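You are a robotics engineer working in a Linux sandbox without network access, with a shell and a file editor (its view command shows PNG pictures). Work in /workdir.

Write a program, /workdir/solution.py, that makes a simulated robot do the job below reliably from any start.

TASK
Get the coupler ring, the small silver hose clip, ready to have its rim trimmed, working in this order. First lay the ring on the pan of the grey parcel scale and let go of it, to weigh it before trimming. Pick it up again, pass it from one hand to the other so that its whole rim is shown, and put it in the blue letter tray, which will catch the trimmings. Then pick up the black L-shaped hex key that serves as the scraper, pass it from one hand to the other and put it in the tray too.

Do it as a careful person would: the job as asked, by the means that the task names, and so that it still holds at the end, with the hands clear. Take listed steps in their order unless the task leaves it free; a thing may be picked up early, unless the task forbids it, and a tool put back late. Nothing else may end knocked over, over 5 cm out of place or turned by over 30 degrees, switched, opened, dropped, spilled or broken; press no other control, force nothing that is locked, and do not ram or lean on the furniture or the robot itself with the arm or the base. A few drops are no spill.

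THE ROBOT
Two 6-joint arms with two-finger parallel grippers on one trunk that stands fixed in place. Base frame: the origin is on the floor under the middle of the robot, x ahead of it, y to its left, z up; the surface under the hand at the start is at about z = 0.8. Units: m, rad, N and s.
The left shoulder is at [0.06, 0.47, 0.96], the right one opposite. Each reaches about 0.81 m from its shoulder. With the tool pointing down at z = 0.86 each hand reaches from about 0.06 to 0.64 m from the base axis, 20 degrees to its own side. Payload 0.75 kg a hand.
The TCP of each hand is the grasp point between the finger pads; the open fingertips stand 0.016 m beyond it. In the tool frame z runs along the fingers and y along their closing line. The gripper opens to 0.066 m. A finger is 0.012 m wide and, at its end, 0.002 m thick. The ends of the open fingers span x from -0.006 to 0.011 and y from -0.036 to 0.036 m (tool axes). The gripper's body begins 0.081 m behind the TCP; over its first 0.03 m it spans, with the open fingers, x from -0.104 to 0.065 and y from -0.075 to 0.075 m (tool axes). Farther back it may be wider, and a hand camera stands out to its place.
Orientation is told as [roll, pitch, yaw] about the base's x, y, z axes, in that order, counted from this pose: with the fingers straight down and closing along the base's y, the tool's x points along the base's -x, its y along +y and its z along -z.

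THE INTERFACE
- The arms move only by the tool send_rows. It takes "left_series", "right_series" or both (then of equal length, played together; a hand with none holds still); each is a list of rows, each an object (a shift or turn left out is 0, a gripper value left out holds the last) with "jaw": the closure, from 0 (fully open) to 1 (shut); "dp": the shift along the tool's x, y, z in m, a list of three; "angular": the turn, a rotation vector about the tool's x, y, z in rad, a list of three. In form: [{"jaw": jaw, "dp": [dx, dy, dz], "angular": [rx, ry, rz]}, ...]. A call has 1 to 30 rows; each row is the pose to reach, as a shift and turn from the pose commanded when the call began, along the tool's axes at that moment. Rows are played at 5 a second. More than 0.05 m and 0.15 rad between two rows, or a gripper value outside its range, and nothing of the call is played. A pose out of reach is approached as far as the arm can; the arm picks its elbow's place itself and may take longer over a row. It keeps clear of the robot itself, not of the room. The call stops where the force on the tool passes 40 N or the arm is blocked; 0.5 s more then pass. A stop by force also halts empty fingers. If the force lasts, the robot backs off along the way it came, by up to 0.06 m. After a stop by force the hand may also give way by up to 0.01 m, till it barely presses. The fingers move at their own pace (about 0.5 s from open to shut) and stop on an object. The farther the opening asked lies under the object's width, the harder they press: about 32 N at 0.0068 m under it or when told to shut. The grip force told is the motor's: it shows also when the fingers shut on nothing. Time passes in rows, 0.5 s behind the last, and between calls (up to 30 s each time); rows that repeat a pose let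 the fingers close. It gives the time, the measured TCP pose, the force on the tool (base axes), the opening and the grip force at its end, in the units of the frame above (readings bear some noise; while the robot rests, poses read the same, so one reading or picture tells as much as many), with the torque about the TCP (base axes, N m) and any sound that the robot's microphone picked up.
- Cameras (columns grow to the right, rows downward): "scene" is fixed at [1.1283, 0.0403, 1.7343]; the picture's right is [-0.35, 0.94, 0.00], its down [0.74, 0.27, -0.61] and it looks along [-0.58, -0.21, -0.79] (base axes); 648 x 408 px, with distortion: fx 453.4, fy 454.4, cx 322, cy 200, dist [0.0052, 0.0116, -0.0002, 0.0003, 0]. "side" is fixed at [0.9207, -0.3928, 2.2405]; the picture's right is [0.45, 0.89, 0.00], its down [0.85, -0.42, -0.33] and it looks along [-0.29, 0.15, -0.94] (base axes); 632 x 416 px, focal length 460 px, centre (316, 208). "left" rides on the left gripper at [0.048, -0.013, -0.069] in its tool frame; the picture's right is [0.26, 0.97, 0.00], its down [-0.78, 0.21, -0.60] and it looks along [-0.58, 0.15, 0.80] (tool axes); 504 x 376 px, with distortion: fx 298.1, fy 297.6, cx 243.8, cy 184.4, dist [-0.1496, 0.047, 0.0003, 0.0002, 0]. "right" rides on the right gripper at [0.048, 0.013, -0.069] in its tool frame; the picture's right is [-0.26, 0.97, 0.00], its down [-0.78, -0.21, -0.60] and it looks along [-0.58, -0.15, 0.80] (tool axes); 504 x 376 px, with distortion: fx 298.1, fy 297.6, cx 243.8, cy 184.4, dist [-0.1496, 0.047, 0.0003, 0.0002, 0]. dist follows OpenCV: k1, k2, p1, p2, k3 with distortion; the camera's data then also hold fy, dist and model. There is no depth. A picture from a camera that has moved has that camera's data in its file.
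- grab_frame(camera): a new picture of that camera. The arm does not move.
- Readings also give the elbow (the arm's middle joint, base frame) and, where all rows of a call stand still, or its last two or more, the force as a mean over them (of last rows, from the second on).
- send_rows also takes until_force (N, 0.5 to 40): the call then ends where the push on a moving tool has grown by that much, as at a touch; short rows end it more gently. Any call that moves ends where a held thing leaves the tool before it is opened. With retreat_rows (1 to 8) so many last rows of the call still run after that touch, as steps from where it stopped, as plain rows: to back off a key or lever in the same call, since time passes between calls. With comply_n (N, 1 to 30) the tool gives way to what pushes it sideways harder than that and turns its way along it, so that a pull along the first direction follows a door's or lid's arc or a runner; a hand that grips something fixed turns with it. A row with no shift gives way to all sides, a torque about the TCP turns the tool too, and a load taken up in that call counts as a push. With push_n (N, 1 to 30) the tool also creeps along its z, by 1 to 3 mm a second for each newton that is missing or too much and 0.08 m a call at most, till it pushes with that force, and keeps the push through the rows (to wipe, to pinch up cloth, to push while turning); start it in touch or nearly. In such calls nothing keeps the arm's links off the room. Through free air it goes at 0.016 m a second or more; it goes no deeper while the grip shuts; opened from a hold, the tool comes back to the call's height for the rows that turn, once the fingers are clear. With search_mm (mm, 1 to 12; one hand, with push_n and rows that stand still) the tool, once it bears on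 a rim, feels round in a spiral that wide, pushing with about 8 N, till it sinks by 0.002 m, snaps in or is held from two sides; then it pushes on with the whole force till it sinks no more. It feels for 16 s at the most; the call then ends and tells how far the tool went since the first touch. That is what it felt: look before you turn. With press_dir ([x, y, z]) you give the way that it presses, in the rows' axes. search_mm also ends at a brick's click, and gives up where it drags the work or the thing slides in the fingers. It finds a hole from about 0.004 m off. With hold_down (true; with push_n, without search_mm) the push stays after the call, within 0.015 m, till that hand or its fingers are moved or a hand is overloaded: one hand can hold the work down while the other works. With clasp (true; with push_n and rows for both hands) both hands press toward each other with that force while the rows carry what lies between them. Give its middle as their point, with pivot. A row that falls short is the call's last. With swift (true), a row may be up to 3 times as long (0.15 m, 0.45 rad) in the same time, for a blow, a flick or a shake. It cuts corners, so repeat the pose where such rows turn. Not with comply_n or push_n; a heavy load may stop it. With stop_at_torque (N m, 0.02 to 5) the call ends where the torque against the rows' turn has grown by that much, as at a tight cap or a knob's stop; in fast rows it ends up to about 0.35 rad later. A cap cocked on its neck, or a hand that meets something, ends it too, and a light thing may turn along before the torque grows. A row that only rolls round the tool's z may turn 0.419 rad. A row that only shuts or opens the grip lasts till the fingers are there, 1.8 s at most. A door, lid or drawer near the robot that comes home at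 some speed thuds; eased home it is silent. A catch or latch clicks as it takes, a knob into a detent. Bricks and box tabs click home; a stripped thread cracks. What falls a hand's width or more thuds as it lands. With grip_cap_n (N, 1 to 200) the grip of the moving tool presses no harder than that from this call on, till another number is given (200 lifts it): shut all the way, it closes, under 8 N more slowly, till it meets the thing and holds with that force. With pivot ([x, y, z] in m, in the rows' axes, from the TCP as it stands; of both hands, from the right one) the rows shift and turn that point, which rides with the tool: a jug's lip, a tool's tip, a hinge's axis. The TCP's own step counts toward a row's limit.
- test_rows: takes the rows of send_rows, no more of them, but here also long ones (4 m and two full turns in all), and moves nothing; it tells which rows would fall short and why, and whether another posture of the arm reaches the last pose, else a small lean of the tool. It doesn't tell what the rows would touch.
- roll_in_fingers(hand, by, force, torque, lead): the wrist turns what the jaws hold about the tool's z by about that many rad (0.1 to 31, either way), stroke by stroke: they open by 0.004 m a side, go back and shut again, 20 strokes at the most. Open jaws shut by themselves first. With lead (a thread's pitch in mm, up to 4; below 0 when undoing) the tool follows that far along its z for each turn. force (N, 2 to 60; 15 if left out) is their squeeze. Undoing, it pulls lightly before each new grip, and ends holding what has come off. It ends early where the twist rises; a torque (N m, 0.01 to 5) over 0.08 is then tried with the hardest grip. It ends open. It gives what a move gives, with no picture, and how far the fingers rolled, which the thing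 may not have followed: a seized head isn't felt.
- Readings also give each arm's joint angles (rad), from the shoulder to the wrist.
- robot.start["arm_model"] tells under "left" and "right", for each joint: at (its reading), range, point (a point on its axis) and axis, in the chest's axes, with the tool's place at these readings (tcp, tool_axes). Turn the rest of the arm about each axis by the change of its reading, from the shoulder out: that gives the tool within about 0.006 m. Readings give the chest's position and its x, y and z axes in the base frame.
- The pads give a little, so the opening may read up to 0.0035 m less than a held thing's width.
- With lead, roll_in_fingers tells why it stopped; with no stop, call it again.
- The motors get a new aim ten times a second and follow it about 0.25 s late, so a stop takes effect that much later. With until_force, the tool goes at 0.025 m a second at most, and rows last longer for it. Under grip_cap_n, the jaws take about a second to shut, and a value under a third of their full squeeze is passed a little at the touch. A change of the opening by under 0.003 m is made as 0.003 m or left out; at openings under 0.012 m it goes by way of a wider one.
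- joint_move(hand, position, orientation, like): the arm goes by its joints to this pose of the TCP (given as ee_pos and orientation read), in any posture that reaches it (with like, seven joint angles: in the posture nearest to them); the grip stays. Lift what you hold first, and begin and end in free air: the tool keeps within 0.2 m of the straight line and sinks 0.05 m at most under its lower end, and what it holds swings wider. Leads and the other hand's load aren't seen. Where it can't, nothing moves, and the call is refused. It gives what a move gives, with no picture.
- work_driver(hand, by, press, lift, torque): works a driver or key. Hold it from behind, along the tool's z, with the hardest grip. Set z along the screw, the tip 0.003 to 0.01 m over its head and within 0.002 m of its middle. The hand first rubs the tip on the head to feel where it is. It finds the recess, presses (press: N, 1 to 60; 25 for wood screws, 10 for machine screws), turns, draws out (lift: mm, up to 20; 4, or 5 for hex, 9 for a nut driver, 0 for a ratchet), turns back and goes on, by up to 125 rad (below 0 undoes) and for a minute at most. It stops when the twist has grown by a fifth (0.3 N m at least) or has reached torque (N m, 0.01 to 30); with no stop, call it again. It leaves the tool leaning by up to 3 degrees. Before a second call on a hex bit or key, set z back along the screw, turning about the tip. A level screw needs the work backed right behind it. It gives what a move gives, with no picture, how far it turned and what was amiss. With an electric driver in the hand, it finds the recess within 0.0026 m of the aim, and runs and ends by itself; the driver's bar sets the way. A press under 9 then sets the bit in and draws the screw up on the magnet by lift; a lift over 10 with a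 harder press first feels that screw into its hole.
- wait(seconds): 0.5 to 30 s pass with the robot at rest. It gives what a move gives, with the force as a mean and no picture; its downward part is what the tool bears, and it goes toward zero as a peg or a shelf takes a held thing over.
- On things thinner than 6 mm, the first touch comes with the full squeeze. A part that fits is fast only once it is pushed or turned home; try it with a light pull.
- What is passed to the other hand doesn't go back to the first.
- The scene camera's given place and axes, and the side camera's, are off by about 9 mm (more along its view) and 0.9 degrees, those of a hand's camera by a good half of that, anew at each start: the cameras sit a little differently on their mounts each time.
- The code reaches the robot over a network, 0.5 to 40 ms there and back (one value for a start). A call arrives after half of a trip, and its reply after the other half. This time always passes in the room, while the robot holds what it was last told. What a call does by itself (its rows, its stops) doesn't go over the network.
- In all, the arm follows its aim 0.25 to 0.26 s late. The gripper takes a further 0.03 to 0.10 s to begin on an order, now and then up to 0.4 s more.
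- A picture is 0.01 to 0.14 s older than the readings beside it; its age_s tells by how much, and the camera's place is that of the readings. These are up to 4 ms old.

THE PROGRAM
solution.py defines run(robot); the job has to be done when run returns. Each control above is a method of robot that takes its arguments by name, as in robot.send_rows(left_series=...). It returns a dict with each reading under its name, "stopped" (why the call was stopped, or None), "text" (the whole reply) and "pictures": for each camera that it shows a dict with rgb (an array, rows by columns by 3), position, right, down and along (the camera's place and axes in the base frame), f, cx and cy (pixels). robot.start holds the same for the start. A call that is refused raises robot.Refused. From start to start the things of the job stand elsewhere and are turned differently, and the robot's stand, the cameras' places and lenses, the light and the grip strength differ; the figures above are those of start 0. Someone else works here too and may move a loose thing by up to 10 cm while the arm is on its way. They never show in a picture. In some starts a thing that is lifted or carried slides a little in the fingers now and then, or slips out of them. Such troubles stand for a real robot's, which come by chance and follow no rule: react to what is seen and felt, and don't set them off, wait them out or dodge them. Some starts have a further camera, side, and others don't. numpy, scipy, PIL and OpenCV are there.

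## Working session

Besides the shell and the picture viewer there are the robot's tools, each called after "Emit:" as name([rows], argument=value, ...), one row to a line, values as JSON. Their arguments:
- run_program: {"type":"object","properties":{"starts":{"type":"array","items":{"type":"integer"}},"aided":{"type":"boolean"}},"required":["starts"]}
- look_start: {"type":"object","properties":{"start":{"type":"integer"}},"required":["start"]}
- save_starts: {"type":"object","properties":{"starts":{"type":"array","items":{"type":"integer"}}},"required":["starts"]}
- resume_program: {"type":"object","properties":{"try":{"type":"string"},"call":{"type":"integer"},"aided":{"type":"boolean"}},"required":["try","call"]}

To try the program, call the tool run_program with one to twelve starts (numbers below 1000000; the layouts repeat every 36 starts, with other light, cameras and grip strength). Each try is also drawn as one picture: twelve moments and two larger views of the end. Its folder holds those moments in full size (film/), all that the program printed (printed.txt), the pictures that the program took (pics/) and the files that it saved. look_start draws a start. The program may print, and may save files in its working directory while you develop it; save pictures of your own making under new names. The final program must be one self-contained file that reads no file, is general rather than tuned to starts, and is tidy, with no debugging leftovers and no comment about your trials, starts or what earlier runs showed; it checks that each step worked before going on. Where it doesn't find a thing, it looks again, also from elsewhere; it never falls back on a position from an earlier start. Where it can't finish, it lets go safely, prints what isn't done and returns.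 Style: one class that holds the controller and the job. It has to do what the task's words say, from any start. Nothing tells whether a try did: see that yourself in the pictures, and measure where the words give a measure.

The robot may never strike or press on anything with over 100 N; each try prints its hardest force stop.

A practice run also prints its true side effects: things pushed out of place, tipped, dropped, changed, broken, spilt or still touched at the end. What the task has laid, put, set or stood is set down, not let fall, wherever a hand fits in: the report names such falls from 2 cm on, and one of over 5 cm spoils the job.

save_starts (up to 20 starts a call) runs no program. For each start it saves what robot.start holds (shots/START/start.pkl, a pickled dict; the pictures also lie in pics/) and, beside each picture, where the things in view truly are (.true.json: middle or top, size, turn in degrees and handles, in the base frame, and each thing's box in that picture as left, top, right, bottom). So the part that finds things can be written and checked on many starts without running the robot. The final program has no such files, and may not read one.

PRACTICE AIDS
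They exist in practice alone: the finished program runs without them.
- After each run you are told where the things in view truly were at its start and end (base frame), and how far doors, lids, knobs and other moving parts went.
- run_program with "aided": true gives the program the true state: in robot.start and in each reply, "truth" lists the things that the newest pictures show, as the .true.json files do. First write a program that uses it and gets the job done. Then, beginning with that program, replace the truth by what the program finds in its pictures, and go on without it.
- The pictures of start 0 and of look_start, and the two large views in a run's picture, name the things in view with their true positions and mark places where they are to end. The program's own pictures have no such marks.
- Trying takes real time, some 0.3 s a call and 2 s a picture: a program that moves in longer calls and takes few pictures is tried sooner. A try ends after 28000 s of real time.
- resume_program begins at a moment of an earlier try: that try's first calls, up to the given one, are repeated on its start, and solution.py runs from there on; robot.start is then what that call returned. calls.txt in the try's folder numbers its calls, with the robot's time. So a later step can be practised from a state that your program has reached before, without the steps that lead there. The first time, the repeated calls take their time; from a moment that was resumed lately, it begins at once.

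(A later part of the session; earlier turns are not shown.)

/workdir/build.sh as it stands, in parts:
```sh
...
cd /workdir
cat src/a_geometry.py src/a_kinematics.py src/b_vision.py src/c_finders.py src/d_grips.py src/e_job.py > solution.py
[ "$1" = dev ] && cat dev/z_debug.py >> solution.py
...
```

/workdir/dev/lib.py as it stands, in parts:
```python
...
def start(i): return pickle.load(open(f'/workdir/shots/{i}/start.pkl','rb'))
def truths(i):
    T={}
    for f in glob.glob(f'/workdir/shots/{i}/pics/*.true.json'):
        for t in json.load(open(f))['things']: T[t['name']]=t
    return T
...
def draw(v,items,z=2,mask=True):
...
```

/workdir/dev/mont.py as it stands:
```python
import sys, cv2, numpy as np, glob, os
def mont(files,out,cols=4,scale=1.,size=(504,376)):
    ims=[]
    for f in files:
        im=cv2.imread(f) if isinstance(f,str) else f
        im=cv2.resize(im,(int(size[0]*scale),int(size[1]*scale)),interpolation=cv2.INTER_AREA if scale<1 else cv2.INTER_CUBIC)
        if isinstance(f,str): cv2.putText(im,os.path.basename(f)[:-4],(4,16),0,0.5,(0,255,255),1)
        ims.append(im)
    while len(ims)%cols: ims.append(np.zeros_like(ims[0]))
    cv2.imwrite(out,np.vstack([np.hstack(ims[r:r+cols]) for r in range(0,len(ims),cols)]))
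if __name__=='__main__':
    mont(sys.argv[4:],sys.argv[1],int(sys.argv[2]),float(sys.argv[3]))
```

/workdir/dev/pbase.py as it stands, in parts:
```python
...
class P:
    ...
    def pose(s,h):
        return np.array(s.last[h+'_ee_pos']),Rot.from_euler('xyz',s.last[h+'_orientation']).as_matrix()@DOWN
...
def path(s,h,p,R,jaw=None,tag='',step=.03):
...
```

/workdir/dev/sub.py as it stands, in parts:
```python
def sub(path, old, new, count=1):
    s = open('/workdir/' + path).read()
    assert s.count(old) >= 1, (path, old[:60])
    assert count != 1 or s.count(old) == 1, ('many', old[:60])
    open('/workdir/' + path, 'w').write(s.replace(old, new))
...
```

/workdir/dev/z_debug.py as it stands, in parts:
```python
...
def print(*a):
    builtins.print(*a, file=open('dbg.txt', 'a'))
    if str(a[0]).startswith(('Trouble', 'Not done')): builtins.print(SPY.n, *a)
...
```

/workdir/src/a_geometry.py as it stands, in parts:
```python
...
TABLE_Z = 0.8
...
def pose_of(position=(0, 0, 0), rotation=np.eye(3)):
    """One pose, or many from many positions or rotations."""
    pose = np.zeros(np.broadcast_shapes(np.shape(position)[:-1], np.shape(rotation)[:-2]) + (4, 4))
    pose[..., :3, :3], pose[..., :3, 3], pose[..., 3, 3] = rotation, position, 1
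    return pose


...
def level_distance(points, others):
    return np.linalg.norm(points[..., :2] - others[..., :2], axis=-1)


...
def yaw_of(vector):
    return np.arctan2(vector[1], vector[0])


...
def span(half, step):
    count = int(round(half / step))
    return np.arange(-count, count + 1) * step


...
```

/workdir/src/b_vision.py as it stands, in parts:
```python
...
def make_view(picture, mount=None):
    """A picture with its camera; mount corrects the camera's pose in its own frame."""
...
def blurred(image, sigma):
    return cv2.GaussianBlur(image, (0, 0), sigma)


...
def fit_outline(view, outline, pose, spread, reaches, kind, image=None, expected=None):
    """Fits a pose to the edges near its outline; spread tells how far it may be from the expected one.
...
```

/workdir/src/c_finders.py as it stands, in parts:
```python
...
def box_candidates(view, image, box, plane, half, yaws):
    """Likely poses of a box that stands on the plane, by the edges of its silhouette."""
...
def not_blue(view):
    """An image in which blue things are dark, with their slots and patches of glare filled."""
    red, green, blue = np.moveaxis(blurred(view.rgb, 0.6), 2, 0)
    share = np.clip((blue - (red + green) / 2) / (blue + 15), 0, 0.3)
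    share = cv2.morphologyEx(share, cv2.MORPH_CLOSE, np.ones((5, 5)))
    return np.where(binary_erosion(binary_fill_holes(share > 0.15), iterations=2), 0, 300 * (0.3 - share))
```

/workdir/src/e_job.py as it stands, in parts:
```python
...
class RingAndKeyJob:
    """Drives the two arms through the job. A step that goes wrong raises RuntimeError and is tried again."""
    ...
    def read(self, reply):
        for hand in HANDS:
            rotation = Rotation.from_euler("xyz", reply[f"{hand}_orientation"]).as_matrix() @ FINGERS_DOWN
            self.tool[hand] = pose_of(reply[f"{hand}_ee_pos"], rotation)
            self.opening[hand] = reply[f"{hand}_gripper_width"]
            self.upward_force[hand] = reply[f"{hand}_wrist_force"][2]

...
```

View /workdir/runs/029_start466/ov_004.jpg

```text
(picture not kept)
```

```bash
cd /workdir; cat src/b_vision.py; cat dev/t_first.py
```

```text
# ---------------------------------------------------------------- pictures

def make_view(picture, mount=None):
    """A picture with its camera; mount corrects the camera's pose in its own frame."""
    axes = np.column_stack([picture["right"], picture["down"], picture["along"]])
    pose = pose_of(picture["position"], Rotation.from_matrix(axes).as_matrix())
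    rgb = np.asarray(picture["rgb"], np.float32)
    return SimpleNamespace(
        rgb=rgb, light=(rgb.max(2) + rgb.mean(2)) / 2, free=np.ones(rgb.shape[:2], np.float32),
        pose=pose if mount is None else pose @ mount,
        focal=np.array([picture["f"], picture.get("fy", picture["f"])]),
        centre=np.array([picture["cx"], picture["cy"]]), dist=picture.get("dist", (0, 0)))


def through_lens(view, x, y, z):
    """Columns and rows of points given in the camera's frame."""
    x, y = x / np.maximum(z, 1e-3), y / np.maximum(z, 1e-3)
    r2 = np.minimum(x * x + y * y, 2.0)
    bend = 1 + r2 * (float(view.dist[0]) + r2 * float(view.dist[1]))
    (fx, fy), (cx, cy) = view.focal.tolist(), view.centre.tolist()
    return x * bend * fx + cx, y * bend * fy + cy


def project(view, points):
    return np.stack(through_lens(view, *np.moveaxis(to_local(view.pose, points), -1, 0)), -1)


def pixel_size(view, point):
    return np.linalg.norm(point - view.pose[:3, 3]) / view.focal[0]


def sample(image, pixels, order=1):
    return map_coordinates(image, [pixels[..., 1], pixels[..., 0]], order=order)


def blurred(image, sigma):
    return cv2.GaussianBlur(image, (0, 0), sigma)


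def gradient_of(image):
    return cv2.Sobel(image, -1, 1, 0, scale=0.125) + 1j * cv2.Sobel(image, -1, 0, 1, scale=0.125)


def angle_factor(kind):
    return 1 if kind == DARK_INSIDE else 2


def edge_field(image, free, kind):
    """Edge normals as a complex image whose length tends to 1 where they stand out of the grain.

    For edges that may be darker on either side, it has the doubled angle and answers to thin lines too.
    """
    smooth = blurred(image, 0.7)
    field = gradient_of(smooth)
    if kind == SHARP_EDGE:
        field *= np.clip(1 - np.abs(gradient_of(blurred(image, 4))) / (np.abs(field) + 1e-6), 0, 1)
    if kind != DARK_INSIDE:
        xx, xy, yy = (cv2.Sobel(smooth, -1, 2 - k, k, scale=0.25) for k in range(3))
        field = field ** 2 + 1.5 * (xx - yy + 2j * xy) * (xx + yy)
    size = np.abs(field) ** (1 / angle_factor(kind))
    grain = 2 * np.median(size[free > 0]) + 0.6 if free.any() else 1.0
    contrast = np.hypot(cv2.dilate(size, np.ones((3, 3))), grain)
    return field / contrast ** angle_factor(kind) * cv2.erode(free, np.ones((5, 5)))


def thin_lines(view, place):
    """The picture without its broad dark shapes: only what is about as thin as a key at that place stays dark."""
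    disc = cv2.getStructuringElement(cv2.MORPH_ELLIPSE, (int(KEY_THICK / pixel_size(view, place)) * 2 + 5,) * 2)
    depth = cv2.morphologyEx(blurred(view.light, 0.6), cv2.MORPH_BLACKHAT, disc) / (np.percentile(view.light, 75) + 1)
    return -50 * np.maximum(depth - 0.12, 0)


def flatten(view, image, plane, half, step):
    """The image as it lies on the xy plane of a pose (rows along x), and where it is seen."""
    xs, ys = span(half[0], step), span(half[1], step)
    points = to_base(plane, grid(xs, ys, [0.0])).reshape(len(xs), len(ys), 3)
    pixels = project(view, points).astype(np.float32)
    flat = cv2.remap(image, pixels, None, cv2.INTER_LINEAR, borderMode=cv2.BORDER_REPLICATE)
    return flat, cv2.remap(view.free, pixels, None, cv2.INTER_NEAREST), points


def correlate(image, kernel):
    return cv2.filter2D(np.float32(image), -1, np.float32(kernel), borderType=cv2.BORDER_CONSTANT)


def peaks(score, count, gap):
    """Indices of the highest places of a score image, at least gap pixels apart."""
    score, found = score.copy(), []
    for _ in range(count):
        row, column = np.unravel_index(score.argmax(), score.shape)
        found.append((row, column))
        cv2.circle(score, (int(column), int(row)), int(gap), -9.0, -1)
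    return found


# ---------------------------------------------------------------- outlines
# An outline is a set of points on a thing's edges and, for each, a second point just outside it
# in the picture. It is given in the thing's own frame, for an eye at a place in that frame.

RING_RIMS = np.array([[(RING_RADIUS + RING_WALL) * np.cos(angle), (RING_RADIUS + RING_WALL) * np.sin(angle), z]
                      for z in (-RING_BAND / 2, RING_BAND / 2) for angle in full_turn(20)])
HOUSING = (grid([0.0207, 0.0277], [-0.008, 0.008], [-0.0047, 0.0047]),
           grid([0.0215, 0.0275], [0.009, 0.0145], [-0.003, 0.003]))


def seen_from(eye, points, tangents, outward):
    across = unit(np.cross(tangents, points - eye))
    return points, points + 1e-4 * across * np.sign((across * outward).sum(1))[:, None]


def finger_corners(side, opening):
    """One finger's outline in the tool frame: inner root, the tip's two ends, outer root."""
    y = side * opening / 2
    inner, outer = np.array([PAD_X[0], y, TIP_Z]), np.array([PAD_X[1], y + side * 0.002, TIP_Z])
    return [inner + 0.03 * np.array([-0.348, side * 0.093, -1]), inner, np.array([PAD_X[1], y, TIP_Z]),
            outer, outer + 0.022 * np.array([0.203, side * 0.429, -1])]


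def finger_outline(eye, opening):
    parts = []
    for side in (-1, 1):
        root, inner, tip, outer, back = finger_corners(side, opening)
        for start, end, outward in ((root, inner, (-1, -side, 0)), (inner, tip, (0, -side, 1)),
                                    (outer, back, (0, side, 1))):
            points = start + np.linspace(0.12, 0.88, 10)[:, None] * (end - start)
            parts.append(seen_from(eye, points, end - start, np.array(outward)))
    return tuple(np.vstack(part) for part in zip(*parts))


def ring_outline(eye):
    """The ring lies about its middle, with its axis along z."""
    angles = np.linspace(0, 2 * np.pi, 48, endpoint=False)
    outward = np.column_stack([np.cos(angles), np.sin(angles), 0 * angles])
    rise = np.sign(eye[2]) * RING_BAND / 2 * UP
    facing = outward @ eye > RING_RADIUS
    lower = outward * (RING_RADIUS + np.where(facing, 0.5, -0.5)[:, None] * RING_WALL) - rise
    at_rim = lower + (eye - lower) * (2 * rise[2] / (eye[2] + rise[2]))
    shown = facing | (np.hypot(at_rim[:, 0], at_rim[:, 1]) < RING_RADIUS - 0.0015)
    shown &= np.linalg.norm(np.cross(unit(lower - eye), unit(outward * RING_RADIUS + rise - eye)), axis=1) > 0.012
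    points = np.vstack([outward * RING_RADIUS + rise, lower[shown]])
    outward = np.vstack([outward, outward[shown]])
    return seen_from(eye, points, np.cross(UP, outward), outward)


def key_axis(step=0.003):
    """The key's middle line: from its straight end along x, then round the bend along y."""
    long = np.arange(0, KEY_LONG - KEY_BEND, step)
    arc = np.linspace(0, np.pi / 2, 5)
    short = np.linspace(KEY_BEND + step, KEY_SHORT, 9)
    x = np.r_[long, KEY_LONG - KEY_BEND * (1 - np.sin(arc)), KEY_LONG + 0 * short]
    return np.column_stack([x, np.r_[0 * long, KEY_BEND * (1 - np.cos(arc)), short], 0 * x])


def key_outline(eye):
    """The tip of the short leg has many points, as the key's distance and roll show mainly there."""
    axis = key_axis()
    tangents = unit(np.gradient(axis, axis=0))
    across = unit(np.cross(tangents, axis - eye))
    outward = [-across[1:-1], across[1:-1]]
    points = [axis[1:-1] + 0.54 * KEY_THICK * side for side in outward]
    for end, way, count in ((0, -1, 5), (-1, 1, 22)):
        onward = unit(np.cross(across[end], axis[end] - eye))
        onward *= np.sign(onward @ tangents[end]) * way
        bulge = unit(onward - tangents[end] * (onward @ tangents[end]))
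        points.append(axis[end] + 0.48 * KEY_THICK * bulge + np.linspace(-0.0008, 0.0008, count)[:, None] * across[end])
        outward.append(np.tile(onward, (count, 1)))
    points = np.vstack(points)
    return points, points + 1e-4 * np.vstack(outward)


def box_outline(eye, size, heights):
    """The silhouette of a box on z = 0 with sides of these heights, without its corners."""
    parts = []
    for (axis, way), height in zip(product((0, 1), (-1, 1)), heights):
        outward, along = np.eye(3)[axis] * way, np.eye(3)[1 - axis]
        points = outward * size[axis] / 2 + np.linspace(-1, 1, 20)[:, None] * along * (size[1 - axis] / 2 - 0.02)
        facing = outward @ eye > size[axis] / 2
        parts.append(seen_from(eye, points + (0 if facing else height) * UP, along, outward))
    return tuple(np.vstack(part) for part in zip(*parts))


def scale_outline(eye):
    return box_outline(eye, SCALE_SIZE, [SCALE_SIZE[2]] * 4)


def tray_outline(eye):
    return box_outline(eye, TRAY_SIZE, [TRAY_FLOOR] + [TRAY_SIZE[2]] * 3)


def outline_pixels(view, pose, outline):
    points, outside = outline(to_local(pose, view.pose[:3, 3]))
    pixels = project(view, to_base(pose, points))
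    return points, pixels, unit(project(view, to_base(pose, outside)) - pixels)


def edge_match(field, pixels, normals, steps, kind):
    """How well an edge field agrees with an outline's outward normals, at these steps along each of them."""
    across = pixels[:, None] + steps[:, None] * normals[:, None]
    return (sample(field, across) * np.conj((normals @ [1, 1j])[:, None] ** angle_factor(kind))).real


def best_shift(view, outline, poses, shifts, kind, image=None):
    """One of the poses, shifted to where its outline lies best on the picture's edges; small shifts win ties."""
    field = edge_field(view.light if image is None else image, view.free, kind)
    middle = to_base(poses[0], outline_pixels(view, poses[0], outline)[0].mean(0))
    field = blurred(np.dstack([field.real, field.imag]), max(0.7, 0.0007 / pixel_size(view, middle)))
    size, scores = (shifts ** 2).sum(1), []
    parts = np.array_split(np.float32(shifts @ view.pose[:3, :3]), len(shifts) // 1000 + 1)
    for pose in poses:
        points, _, normals = outline_pixels(view, pose, outline)
        points = np.float32(to_local(view.pose, to_base(pose, points)))
        normals = (normals @ [1, 1j]) ** angle_factor(kind)
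        weights = np.float32(np.column_stack([normals.real, normals.imag])).ravel() / len(normals)
        matches = [cv2.remap(field, *through_lens(view, *(part.T[:, :, None] + points.T[:, None])), cv2.INTER_LINEAR)
                   .reshape(len(part), -1) @ weights for part in parts]
        scores.append(np.concatenate(matches) * (1 - 0.2 * size / size.max()))
    which, where = np.unravel_index(np.argmax(scores), np.shape(scores))
    return shifted(poses[which], shifts[where])


def fit_outline(view, outline, pose, spread, reaches, kind, image=None, expected=None):
    """Fits a pose to the edges near its outline; spread tells how far it may be from the expected one.

    The result has the pose, the share of the outline that is in view and how well that share is borne out.
    """
    field = edge_field(view.light if image is None else image, view.free, kind)
    expected = pose if expected is None else expected
    stiffness = 1 / np.asarray(spread) ** 2
    for reach in reaches:
        points, pixels, normals = outline_pixels(view, pose, outline)
        steps = span(reach + 2, 0.5)
        match = gaussian_filter1d(edge_match(field, pixels, normals, steps, kind), 2.0, axis=1)
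        best = np.clip((match * np.exp(-0.3 * (steps / reach) ** 2)).argmax(1), 1, len(steps) - 2)
        before, at, after = (match[np.arange(len(best)), best + k] for k in (-1, 0, 1))
        between = np.clip((after - before) / np.maximum(4 * at - 2 * before - 2 * after, 1e-6), -2, 2)
        targets = pixels + (steps[best] + 0.5 * between)[:, None] * normals
        strength = np.clip(at, 0, 1) ** 2
        for _ in range(4):
            pixels = project(view, to_base(pose, points))
            misses = ((targets - pixels) * normals).sum(1)
            nudges = list(np.eye(3)) + [np.cross(axis, points) for axis in np.eye(3)]
            slopes = np.array([((project(view, to_base(pose, points + 1e-4 * nudge)) - pixels) * normals).sum(1) * 1e4
                               for nudge in nudges])
            weights = strength / (1 + (2.5 * misses / reach) ** 2) ** 2 / max(1.0, reach / 2) ** 2
            back = np.linalg.inv(pose) @ expected
            pull = stiffness * np.r_[back[:3, 3], rotation_vector(back[:3, :3])]
            step = np.linalg.solve(slopes * weights @ slopes.T + np.diag(stiffness), slopes @ (weights * misses) + pull)
            pose = pose @ pose_of(step[:3], turn(*step[3:]))
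    points, pixels, normals = outline_pixels(view, pose, outline)
    shown = sample(cv2.erode(view.free, np.ones((5, 5))), pixels, 0) > 0
    match = edge_match(field, pixels, normals, span(1, 1), kind).max(1) * shown
    support = match.sum() / max(shown.sum(), 1)
    return SimpleNamespace(pose=pose, shown=shown.mean(), support=support, clearness=support * shown.mean() ** 0.5,
                           points=points, match=match)


def mask_fingers(view, tool, opening):
    """Marks the hand's own fingers as not seen."""
    for side in (-1, 1):
        root, inner, tip, outer, back = finger_corners(side, opening)
        steps = np.linspace(0, 1, 12)[:, None]
        border = np.vstack([inner + (root - inner) * 2.2 * steps[::-1], tip, outer + (back - outer) * 3 * steps])
        pixels = project(view, to_base(tool, border))
        height, width = view.free.shape
        polygon = np.int32(np.clip(np.vstack([pixels, [width / 2 + side * width, 2 * height]]), -4000, 4000))
        cv2.fillPoly(view.free, [polygon], 0.0)
        cv2.polylines(view.free, [polygon], True, 0.0, 5)


def camera_mount(picture, tool, opening):
    """The correction of a hand camera's pose that puts the fingers where the picture shows them."""
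    view = make_view(picture)
    frame = pose_of(view.pose[:3, 3], tool[:3, :3])
    origin = to_local(tool, frame[:3, 3])

    def outline(eye):
        return tuple(part - origin for part in finger_outline(eye + origin, opening))

    shifts = grid(span(0.015, 0.001), span(0.015, 0.001), span(0.034, 0.002)) @ view.pose[:3, :3].T
    silhouettes = np.clip(view.light / np.percentile(view.light, 75), 0.35, 0.65) * 100
    guess = best_shift(view, outline, [frame], shifts, DARK_INSIDE, silhouettes)
    spread = [0.012] * 3 + [0.006] * 3
    guess = fit_outline(view, outline, guess, spread, (8, 5, 5, 3), DARK_INSIDE, silhouettes, frame).pose
    fit = fit_outline(view, outline, guess, spread, (3, 2, 2), DARK_INSIDE, expected=frame)
    fit.mount = np.linalg.inv(view.pose) @ frame @ np.linalg.inv(fit.pose) @ view.pose
    return fit

"""first sight on saved starts; prints only what stands out"""
exec(open('/workdir/dev/lib.py').read())
cv2.setNumThreads(1)
from multiprocessing import Pool
class R:
    Refused=KeyError
def wrap(a): return (a+180)%360-180
what=sys.argv[1]
def one(i):
    r=R(); r.start=start(i); T=truths(i)
    T.setdefault('parcel scale',dict(centre=np.array(T['parcel scale pan']['top'])-[.018,0,0],yaw=T['parcel scale pan']['yaw']))
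    j=RingAndKeyJob(r); out=f'{i} L{i%36:2d}'; bad=False; stats={}
    if 'm' in what:
      for h in HANDS:
        p=r.start['pictures'][h]; tool=make_view(p).pose@np.linalg.inv(j.camera_on_tool[h])
        s=camera_mount(p,tool,j.opening[h]).support; out+=f' {h[0]}{s:.2f}'; bad|=s<.85; stats[h]=s
    scene=make_view(r.start['pictures']['scene'])
    if 'b' in what:
      for box,c,half,name in ((j.scale,[.42,0],(.2,.5),'parcel scale'),(j.tray,[.65,0],(.25,.45),'rack letter tray')):
        fit=max(j.first_sight(box,scene,c,half),key=lambda f:f.clearness); t=T[name]; tp=np.array(t.get('centre',t.get('top')))
        e=1000*level_distance(box.pose[:3,3],tp); y=wrap(np.degrees(yaw_of(box.pose[:3,0]))-t["yaw"]-90)
        out+=f' | {box.name} s{fit.support:.2f} e{e:3.0f} y{y:5.0f}'; bad|=fit.support<.55 or e>45 or abs(y)>4
        stats[box.name+' s'],stats[box.name+' e'],stats[box.name+' y']=fit.support,e,abs(y)
      j.scene_error=(np.array(T['parcel scale']['centre'])-j.scale.pose[:3,3])*[1,1,0]
    if 't' in what:
      for th,name in ((j.ring,'hose clip'),(j.key,'hex key')):
        g=j.scene_guesses(scene,th)
        if name not in T: out+=f' | {th.name} not in view'; bad=True; continue
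        d=[level_distance(to_base(p,th.middle),np.array(T[name]['centre'])) for p in g]
        k=[n for n,x in enumerate(d) if x<0.05]
        out+=f' | {th.name} rank {k[0] if k else None}/{len(g)}'; bad|=k[:1]!=[0]
    return out,bad,stats
ids=[int(a) for a in sys.argv[2:]] or sorted(map(int,os.listdir('shots')))
with Pool(2) as p: res=p.map(one,ids,1)
for out,bad,_ in res:
    if bad or len(ids)<20: print(out)
for k in res[0][2]: print(k,np.percentile([s[k] for _,_,s in res],[0,5,50,95,100]))
```

View /workdir/runs/029_start466/ov_011.jpg

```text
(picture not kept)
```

```bash
cd /workdir; cat src/d_grips.py; cat src/a_geometry.py | sed -n 1,75p; cat dev/lib.py
```

```text
# ---------------------------------------------------------------- things and grips

def loose_thing(**traits):
    """The ring or the key: how it looks, how it is held, and what has become of it so far.

    A sight of it is sure, faint or nothing by its quality; a closer fit has to be borne out by the picture.
    """
    return SimpleNamespace(pose=None, receiver=None, laid=False, roll=0.0, searches=0,
                           doubted=[], missed=[], meetings=[], **traits)


def describe_things():
    """The ring, the key, the scale and the tray; their poses are filled in as they are seen."""
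    ring = loose_thing(
        name="ring", outline=ring_outline, edges=SHARP_EDGE, finders=(ring_candidates, tumbled_ring_candidates),
        sure=0.39, faint=0.18, borne_out=0.38, tilts=(0.07, 0.07, 0.1), turns=[0.0], pitches=[0.0],
        middle=np.zeros(3), pivot=np.zeros(3), height=RING_HEIGHT, widths=(0.036, 0.053), opening=FULL_OPENING,
        body=np.vstack([RING_RIMS[::2], [[0, 0, 0], [0.028, 0.014, 0], [0.028, -0.008, 0]]]))
    key = loose_thing(
        name="key", outline=key_outline, edges=DARK_INSIDE, finders=(key_candidates,),
        sure=0.42, faint=0.11, borne_out=0.43, tilts=(0.06, 0.02, 0.1), turns=span(0.1, 0.05), pitches=[0, -0.09, 0.09],
        middle=np.array([0.055, 0.008, 0]), pivot=np.array([KEY_GIVER_AT, 0, 0]), height=KEY_THICK,
        widths=(0.001, 0.009), opening=0.024,
        body=np.vstack([key_axis(0.008)[first::2] + (first - 0.5) * KEY_THICK * UP for first in (0, 1)]))
    scale = SimpleNamespace(
        name="scale", outline=scale_outline, edges=ANY_EDGE, image=lambda view: view.light, size=SCALE_SIZE,
        middle=pose_of(PAN_MIDDLE), inner=PAN_HALF, floor=SCALE_SIZE[2], pose=None, in_scene=None, surveys={})
    tray = SimpleNamespace(
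        name="tray", outline=tray_outline, edges=DARK_INSIDE, image=not_blue, size=TRAY_SIZE,
        middle=np.eye(4), inner=TRAY_INNER_HALF, floor=TRAY_FLOOR, pose=None, in_scene=None, surveys={})
    return ring, key, scale, tray


def middle_of(thing):
    return to_base(thing.pose, thing.middle)


def turned_about_middle(thing, **angles):
    return pose_of(thing.middle, turn(**angles)) @ pose_of(-thing.middle)


def standing_grip(point, height, rotation):
    """The tool pose with its pads about a point at this height over a surface, and its tips on that surface."""
    slope = np.abs(rotation[2])
    depth = max((height - (PAD_X[1] - PAD_X[0]) / 2 * slope[0]) / slope[2], 0.0)
    return pose_of(point - rotation @ [PAD_MIDDLE, 0, TIP_Z - depth], rotation)


def housing_angle(ring, closing):
    return np.degrees(np.arccos(np.clip(np.abs(closing @ ring[:3, 0]), 0, 1)))


def ring_grips(ring):
    """Grips across the ring with their costs; the best leave the housing just clear, so a second hand fits too."""
    grips, costs = [], []
    for heading, tilt in product(full_turn(8), np.radians(np.arange(-25, 55, 5))):
        grips.append(standing_grip(ring[:3, 3], RING_HEIGHT / 2, tool_rotation(heading, tilt)))
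        costs.append(np.interp(housing_angle(ring, grips[-1][:3, 1]), [0, 15, 45, 58, 64, 90], [4, 6, 6, 0, 0, 1.5])
                     + (tilt / 0.35) ** 2 + 0.3 * (tilt < 0))
    return np.array(grips), np.array(costs)


def key_grips(key, for_passing):
    """Grips on the key with their costs; for passing, only those at its straight end.

    The hand leans little to the side, or its upper finger would pass over the key.
    """
    places = [([KEY_GIVER_AT, 0, 0], 0)]
    if not for_passing:
        places += [([x, 0, 0], 0) for x in (0.035, 0.055, 0.072)] + [([KEY_LONG, 0.023, 0], 1)]
    grips, costs = [], []
    for (point, axis), back, tilt, lean in product(places, (0, np.pi), span(0.44, 0.088), span(0.087, 0.087)):
        rotation = tool_rotation(yaw_of(key[:3, axis]) + back, tilt, lean)
        grips.append(standing_grip(to_base(key, point), KEY_THICK / 2, rotation))
        # A key that points back at the giver would hang before that hand, black on black.
        drawback = excess(-key[:3, 0] @ rotation[:, 2] - 0.08, 0.025) if for_passing else 20 * abs(point[0] - 0.055)
        costs.append((tilt / 0.25) ** 2 + (lean / 0.12) ** 2 + 2.5 * (back > 0) + drawback)
    return np.array(grips), np.array(costs)


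def taking_grips(thing):
    """The receiving hand's grips in the thing's frame, square to its plane and from either side of it."""
    if thing.name == "key":
        return [pose_of([KEY_RECEIVER_AT, 0, 0], turn(z=np.pi) @ turn(x=flip)) for flip in (0, np.pi)]
    return [twist(z=roll) @ twist(x=flip) for roll in full_turn(4) for flip in (0, np.pi)]


def pitched_grip(thing, taking, pitch):
    """The receiving tool's pose in the thing's frame for one of the taking grips, pitched about its closing line."""
    on_housing = thing.name == "ring" and housing_angle(np.eye(4), taking[:3, 1]) < 30
    depth = 0.0065 if thing.name == "ring" else 0.0085
    return pose_of([0.003 * on_housing, 0, 0]) @ taking @ twist(y=-pitch) @ pose_of([-PAD_MIDDLE, 0, depth - TIP_Z])

"""Weighs the hose clip, then passes it and the hex key from hand to hand into the letter tray.

Poses are 4x4 matrices in the base frame; units are m, rad, N and s. The fixed camera gives rough
places, and each hand's own camera guides its fingers over the last centimetres.
"""
from itertools import product
from types import SimpleNamespace

import cv2
import numpy as np
from scipy.ndimage import binary_erosion, binary_fill_holes, gaussian_filter1d, map_coordinates
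from scipy.spatial import cKDTree
from scipy.spatial.transform import Rotation

HANDS = ("left", "right")
OTHER = {"left": "right", "right": "left"}
SIDE = {"left": 1, "right": -1}
UP = np.array([0.0, 0.0, 1.0])

# The arms.
SHOULDER = {"left": np.array([0.06, 0.47, 0.96]), "right": np.array([0.06, -0.47, 0.96])}
UPPER_ARM, FOREARM, WRIST_TO_TCP = 0.3059, 0.3, 0.1997
EASY_STRETCH, MAX_STRETCH, REACH = 0.585, 0.6025, 0.76
FINGERS_DOWN = np.diag([-1.0, 1.0, -1.0])
FULL_OPENING = 0.066
TIP_Z = 0.0166
PAD_X = (-0.00115, 0.00865)
PAD_MIDDLE = 0.0035
PLATE_EDGE, PLATE_Z = 0.178, 0.828
# How far an aim has to lead each joint to move it up (first row) and down against its friction.
JOINT_LAG = np.array([[0.004, 0.033, 0.012, 0.007, 0.005, 0.004], [-0.003, 0.0, -0.005, -0.006, -0.008, -0.004]])
LAG_SPREAD = np.array([0.005, 0.025, 0.01, 0.008, 0.008, 0.01])
JOINT_TOPS = np.array([np.inf, np.inf, -0.1, 3.03, 2.19, 3.03])

# The things.
TABLE_Z = 0.8
RING_RADIUS, RING_WALL, RING_BAND, RING_HEIGHT = 0.0203, 0.0009, 0.009, 0.012
KEY_LONG, KEY_SHORT, KEY_BEND, KEY_THICK = 0.0925, 0.0335, 0.007, 0.005
SCALE_SIZE = np.array([0.22, 0.17, 0.018])
TRAY_SIZE = np.array([0.343, 0.251, 0.065])
TRAY_FLOOR = 0.004
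PAN_MIDDLE, PAN_HALF = np.array([0.018, 0.0, 0.0]), np.array([0.07, 0.073])
TARE_BUTTON = np.array([-0.086, -0.055, 0.018])
TRAY_INNER_HALF = np.array([0.165, 0.12])
KEY_GIVER_AT, KEY_RECEIVER_AT = 0.017, 0.052
KEY_ROLL = np.pi / 6

# Kinds of outline in a picture; sharp edges leave out soft shadows.
DARK_INSIDE, ANY_EDGE, SHARP_EDGE = range(3)

# The job.
MEETING_POINT = np.array([0.42, 0.0, 0.97])
CARRY_X, CARRY_Z, LOW_Z = 0.37, 0.925, 0.91
DOWN_STEP = 0.004
TOO_COSTLY = 30
ATTEMPTS = 12
SEARCHES = 4
# Level parts of the directions from which a spot is looked at.
SLANTS = np.array([[0.0, 0.0], [-0.42, -0.42], [-0.42, 0.42]])


# ---------------------------------------------------------------- geometry

def unit(vector):
    vector = np.asarray(vector, float)
    return vector / (np.linalg.norm(vector, axis=-1, keepdims=True) + 1e-12)


def turn(x=0.0, y=0.0, z=0.0):
    return Rotation.from_rotvec([x, y, z]).as_matrix()


def rotation_vector(rotation):
    return Rotation.from_matrix(rotation).as_rotvec()

import sys, pickle, json, glob, time, os
os.chdir('/workdir'); sys.path.insert(0,'/workdir/dev')
from mont import mont
exec(''.join(open(f).read() for f in sorted(glob.glob('/workdir/src/[a-y]_*.py'))))
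np.set_printoptions(precision=4,suppress=True,linewidth=170)
def start(i): return pickle.load(open(f'/workdir/shots/{i}/start.pkl','rb'))
def truths(i):
    T={}
    for f in glob.glob(f'/workdir/shots/{i}/pics/*.true.json'):
        for t in json.load(open(f))['things']: T[t['name']]=t
    return T
def tool_of(r,h): return pose_of(r[h+'_ee_pos'],Rotation.from_euler('xyz',r[h+'_orientation']).as_matrix()@FINGERS_DOWN)
def bgr(v): return np.ascontiguousarray(np.uint8(v.rgb[...,::-1]))
def draw(v,items,z=2,mask=True):
    im=bgr(v)
    if mask: im[v.free==0]=im[v.free==0]//2+np.uint8([40,0,40])
    im=cv2.resize(im,None,fx=z,fy=z,interpolation=cv2.INTER_CUBIC)
    for pose,ol,col in items:
        _,px,n=outline_pixels(v,pose,ol)
        for p in px:
            if np.abs(p).max()<3000: cv2.circle(im,tuple(np.int32(np.round((p+.5)*z-.5))),1,col,-1)
    return im
def views(run): return pickle.load(open(f'/workdir/runs/{run}/views.pkl','rb'))
def view_of(d,run=None):
    rgb=np.float32(d['rgb']); hand=rgb.shape[1]==504
    i=int(run.split('start')[1]) if run else 0
    c=d.get('cam') or (lambda p:dict(focal=np.array([p['f'],p.get('fy',p['f'])]),centre=np.array([p['cx'],p['cy']]),dist=p.get('dist',(0,0))))(start(i%36)['pictures']['left' if hand else 'scene'])
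    return SimpleNamespace(rgb=rgb,light=(rgb.max(2)+rgb.mean(2))/2,free=np.float32(d['free']),pose=d['pose'],**c)
def crop(im,v,pt,z,r=110):
    c=np.int32(project(v,pt)*z); im=cv2.copyMakeBorder(im,r*z,r*z,r*z,r*z,0); c=np.clip(c,0,[504*z,376*z])
    return im[c[1]:c[1]+2*r*z,c[0]:c[0]+2*r*z]
```

Emit:
save_starts(starts=[466,502,538,574,610,646,682,718,754,790])

```text
shots/466: start.pkl, pics/000_scene.true.json, pics/000_right.true.json, pics/000_left.true.json, pics/000_side.true.json
shots/502: start.pkl, pics/000_scene.true.json, pics/000_right.true.json, pics/000_left.true.json, pics/000_side.true.json
shots/538: start.pkl, pics/000_scene.true.json, pics/000_right.true.json, pics/000_left.true.json, pics/000_side.true.json
shots/574: start.pkl, pics/000_scene.true.json, pics/000_right.true.json, pics/000_left.true.json, pics/000_side.true.json
shots/610: start.pkl, pics/000_scene.true.json, pics/000_right.true.json, pics/000_left.true.json, pics/000_side.true.json
shots/646: start.pkl, pics/000_scene.true.json, pics/000_right.true.json, pics/000_left.true.json, pics/000_side.true.json
shots/682: start.pkl, pics/000_scene.true.json, pics/000_right.true.json, pics/000_left.true.json, pics/000_side.true.json
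shots/718: start.pkl, pics/000_scene.true.json, pics/000_right.true.json, pics/000_left.true.json, pics/000_side.true.json
shots/754: start.pkl, pics/000_scene.true.json, pics/000_right.true.json, pics/000_left.true.json, pics/000_side.true.json
shots/790: start.pkl, pics/000_scene.true.json, pics/000_right.true.json, pics/000_left.true.json, pics/000_side.true.json
```

```bash
cd /workdir; cat > dev/t_sc.py <<'EOF'
exec(open('/workdir/dev/lib.py').read())
class R: Refused=KeyError
for i in map(int,sys.argv[1:]):
    r=R(); r.start=start(i); T=truths(i); j=RingAndKeyJob(r)
    scene=make_view(r.start['pictures']['scene'])
    tp=np.array(T['parcel scale']['centre']); print(i,'truth',tp,T['parcel scale']['yaw'])
    box=j.scale; image=box.image(scene); plane=pose_of([.42,0,TABLE_Z])
    poses=box_candidates(scene,image,box,plane,np.add((.2,.5),[.22,.22]),span(np.pi,0.045))
    fits=[]
    for p in poses:
        f=fit_outline(scene,box.outline,p,[0.03,0.03,0.016,.016,.016,0.1],(12,6,3,2),box.edges,image)
        print('  ',p[:2,3],round(np.degrees(yaw_of(p[:3,0]))),'->',f.pose[:3,3],round(np.degrees(yaw_of(f.pose[:3,0]))),round(f.support,2)); fits.append(f)
    near_=[f for f in fits if level_distance(f.pose[:3,3],tp)<.06]
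    cv2.imwrite(f'v/sc{i}.png',draw(scene,[(f.pose,box.outline,(0,255,0)) for f in near_[:1]]+[(max(fits,key=lambda f:f.support).pose,box.outline,(0,0,255))],3)[350:1050,450:1300])
EOF
OMP_NUM_THREADS=1 python3 dev/t_sc.py 466; OMP_NUM_THREADS=1 python3 dev/t_first.py b 466 502 538 574 610 646 682 718 754 790
```

```text
466 truth [ 0.325 -0.074  0.809] -90.0
   [ 0.284 -0.04 ] 180 -> [ 0.2869 -0.0508  0.7836] -180 0.65
   [ 0.552 -0.072] 150 -> [ 0.5508 -0.0727  0.7994] 150 0.65
   [ 0.56  -0.056] 150 -> [ 0.5504 -0.0724  0.7999] 150 0.65
   [ 0.596 -0.048] -121 -> [ 0.5898 -0.067   0.7957] -120 0.53
   [ 0.588 -0.064] 59 -> [ 0.5905 -0.0676  0.7948] 60 0.53
   [ 0.28  -0.056] 178 -> [ 0.2873 -0.0514  0.7827] -180 0.65
   [ 0.616 -0.108] -31 -> [ 0.6122 -0.1078  0.7999] -30 0.48
   [ 0.544 -0.088] 150 -> [ 0.5511 -0.073   0.7989] 150 0.65
   [ 0.3   -0.044] -3 -> [ 0.2873 -0.0515  0.7825] 0 0.65
   [ 0.568 -0.04 ] -31 -> [ 0.5783 -0.0266  0.799 ] -30 0.43
466 L34 | scale s0.65 e226 y  -30 | tray s0.48 e 32 y  180
502 L34 | scale s0.69 e 22 y   -3 | tray s0.89 e 27 y   -1
538 L34 | scale s0.75 e 14 y    1 | tray s0.94 e 22 y    0
574 L34 | scale s0.76 e 34 y    1 | tray s0.92 e 17 y    0
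610 L34 | scale s0.83 e 16 y   -1 | tray s0.94 e 19 y   -1
646 L34 | scale s0.74 e 14 y   -0 | tray s0.89 e 10 y   -0
682 L34 | scale s0.64 e 44 y   -1 | tray s0.90 e 25 y   -2
718 L34 | scale s0.79 e 31 y   -0 | tray s0.94 e 24 y    0
754 L34 | scale s0.73 e 25 y   -0 | tray s0.93 e 24 y   -1
790 L34 | scale s0.72 e 15 y   -1 | tray s0.93 e 16 y   -1
scale s [0.6424 0.6478 0.734  0.8105 0.8287]
scale e [ 14.0001  14.0047  23.7923 143.8853 225.8587]
scale y [ 0.0124  0.1762  0.7774 17.6277 29.9079]
tray s [0.4804 0.6633 0.9236 0.9425 0.9438]
tray e [10.0892 12.9355 23.0833 30.1292 32.313 ]
tray y [  0.0052   0.0391   0.603   99.6983 179.9223]
```

View /workdir/v/sc466.png

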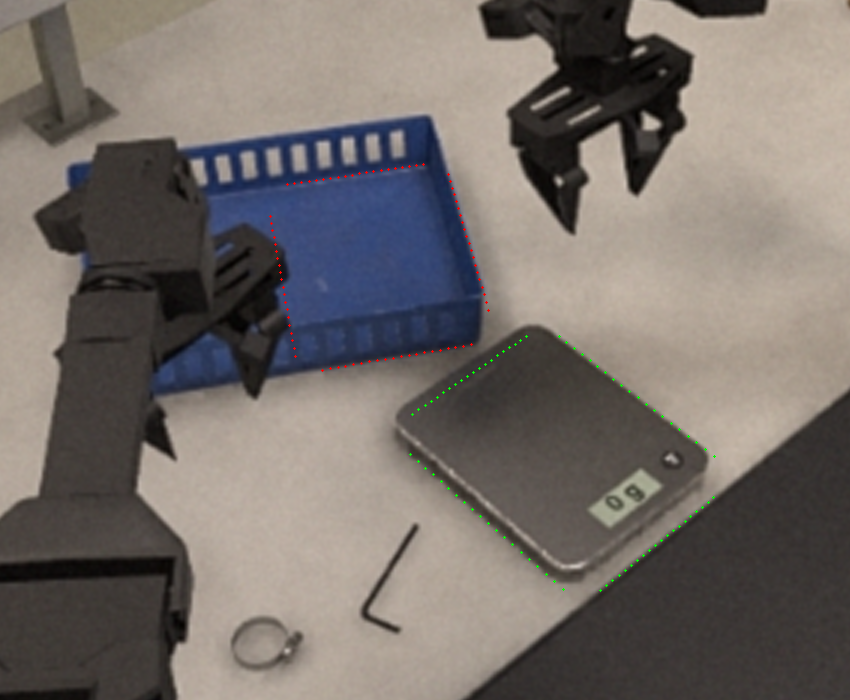

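```bash
cd /workdir; cat dev/sub.py; cp -r src /tmp/src_bak_029; python3 - <<'EOF'
import sys; sys.path.insert(0,'dev')
from sub import *
sub('src/c_finders.py', '''    return np.where(binary_erosion(binary_fill_holes(share > 0.15), iterations=2), 0, 300 * (0.3 - share))
''','''    return np.where(binary_erosion(binary_fill_holes(share > 0.15), iterations=2), 0, 300 * (0.3 - share))


def without_blue(view):
    """The picture's brightness, with blue things painted over in the shade of what is around them."""
    kept = cv2.erode(np.float32(not_blue(view) > 30), np.ones((5, 5)))
    return np.where(kept, view.light, blurred(view.light * kept, 12) / (blurred(kept, 12) + 1e-6))
''')
sub('src/d_grips.py','image=lambda view: view.light,','image=without_blue,')
EOF
OMP_NUM_THREADS=1 python3 dev/t_sc.py 466; time OMP_NUM_THREADS=1 python3 dev/t_first.py b
```

```text
def sub(path, old, new, count=1):
    s = open('/workdir/' + path).read()
    assert s.count(old) >= 1, (path, old[:60])
    assert count != 1 or s.count(old) == 1, ('many', old[:60])
    open('/workdir/' + path, 'w').write(s.replace(old, new))
def method(name, new, path='src/e_job.py'):
    import re
    s = open('/workdir/' + path).read()
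    ind = '    ' if new.lstrip('\n').startswith('    ') else ''
    m = re.search(r'^%sdef %s\(.*?(?=^%s(def |# ----)|^def |\Z)' % (ind, name, ind), s, re.S | re.M)
    assert m, name
    body = new.strip('\n') + ('\n\n' if ind else '\n\n\n') if new.strip() else ''
    open('/workdir/' + path, 'w').write(s[:m.start()] + body + s[m.end():])
466 truth [ 0.325 -0.074  0.809] -90.0
   [ 0.284 -0.04 ] 180 -> [ 0.2869 -0.0508  0.7836] -180 0.66
   [ 0.28  -0.056] 178 -> [ 0.2873 -0.0514  0.7827] -180 0.65
   [0.364 0.38 ] 139 -> [0.3639 0.3771 0.8064] 141 0.43
   [ 0.284 -0.02 ] -180 -> [ 0.2858 -0.0493  0.7859] -180 0.66
   [ 0.256 -0.072] 88 -> [ 0.2545 -0.0699  0.7997] 90 0.45
   [0.352 0.392] 139 -> [0.3515 0.3878 0.8051] 141 0.52
   [ 0.312 -0.04 ] 180 -> [ 0.3051 -0.0556  0.7755] -180 0.79
   [ 0.276 -0.22 ] 0 -> [ 0.2785 -0.2208  0.8003] 0 0.47
   [ 0.296 -0.052] 173 -> [ 0.2873 -0.0514  0.7826] -180 0.65
   [0.256 0.16 ] -90 -> [0.2548 0.1592 0.8018] -90 0.47
1 L 1 | scale s0.67 e 54 y    1 | tray s0.92 e 20 y    0
12 L12 | scale s0.81 e 62 y   -0 | tray s0.89 e 38 y   -1
13 L13 | scale s0.84 e 49 y    0 | tray s0.94 e 34 y   -0
16 L16 | scale s0.73 e 68 y   -0 | tray s0.95 e 20 y    1
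204 L24 | scale s0.78 e 19 y   -0 | tray s0.67 e 82 y   91
205 L25 | scale s0.61 e 55 y   -1 | tray s0.80 e  9 y   -0
235 L19 | scale s0.86 e 20 y   -1 | tray s0.88 e 10 y -180
237 L21 | scale s0.65 e 33 y   -5 | tray s0.94 e 24 y    0
243 L27 | scale s0.79 e 48 y    0 | tray s0.91 e 38 y   -0
253 L 1 | scale s0.83 e 48 y    0 | tray s0.92 e 14 y    1
294 L 6 | scale s0.78 e  1 y   -1 | tray s0.51 e 13 y   -1
313 L25 | scale s0.76 e 47 y   -0 | tray s0.91 e 11 y    0
332 L 8 | scale s0.77 e 57 y    2 | tray s0.90 e 26 y    1
337 L13 | scale s0.77 e 64 y   -1 | tray s0.53 e 25 y   -2
352 L28 | scale s0.51 e 37 y   -0 | tray s0.84 e 18 y   -0
466 L34 | scale s0.78 e 28 y    0 | tray s0.48 e 32 y  180
scale s [0.5081 0.6051 0.7467 0.8533 0.8911]
scale e [ 0.8737  5.1986 19.3338 43.6577 67.6314]
scale y [0.     0.0591 0.5597 2.0949 4.7358]
tray s [0.4804 0.7239 0.909  0.9437 0.9497]
tray e [ 2.9073  5.9553 15.3012 33.9489 82.1782]
tray y [  0.0052   0.0426   0.4011   1.4559 179.9223]
real	8m2.645s
user	14m55.832s
sys	0m46.470s
```

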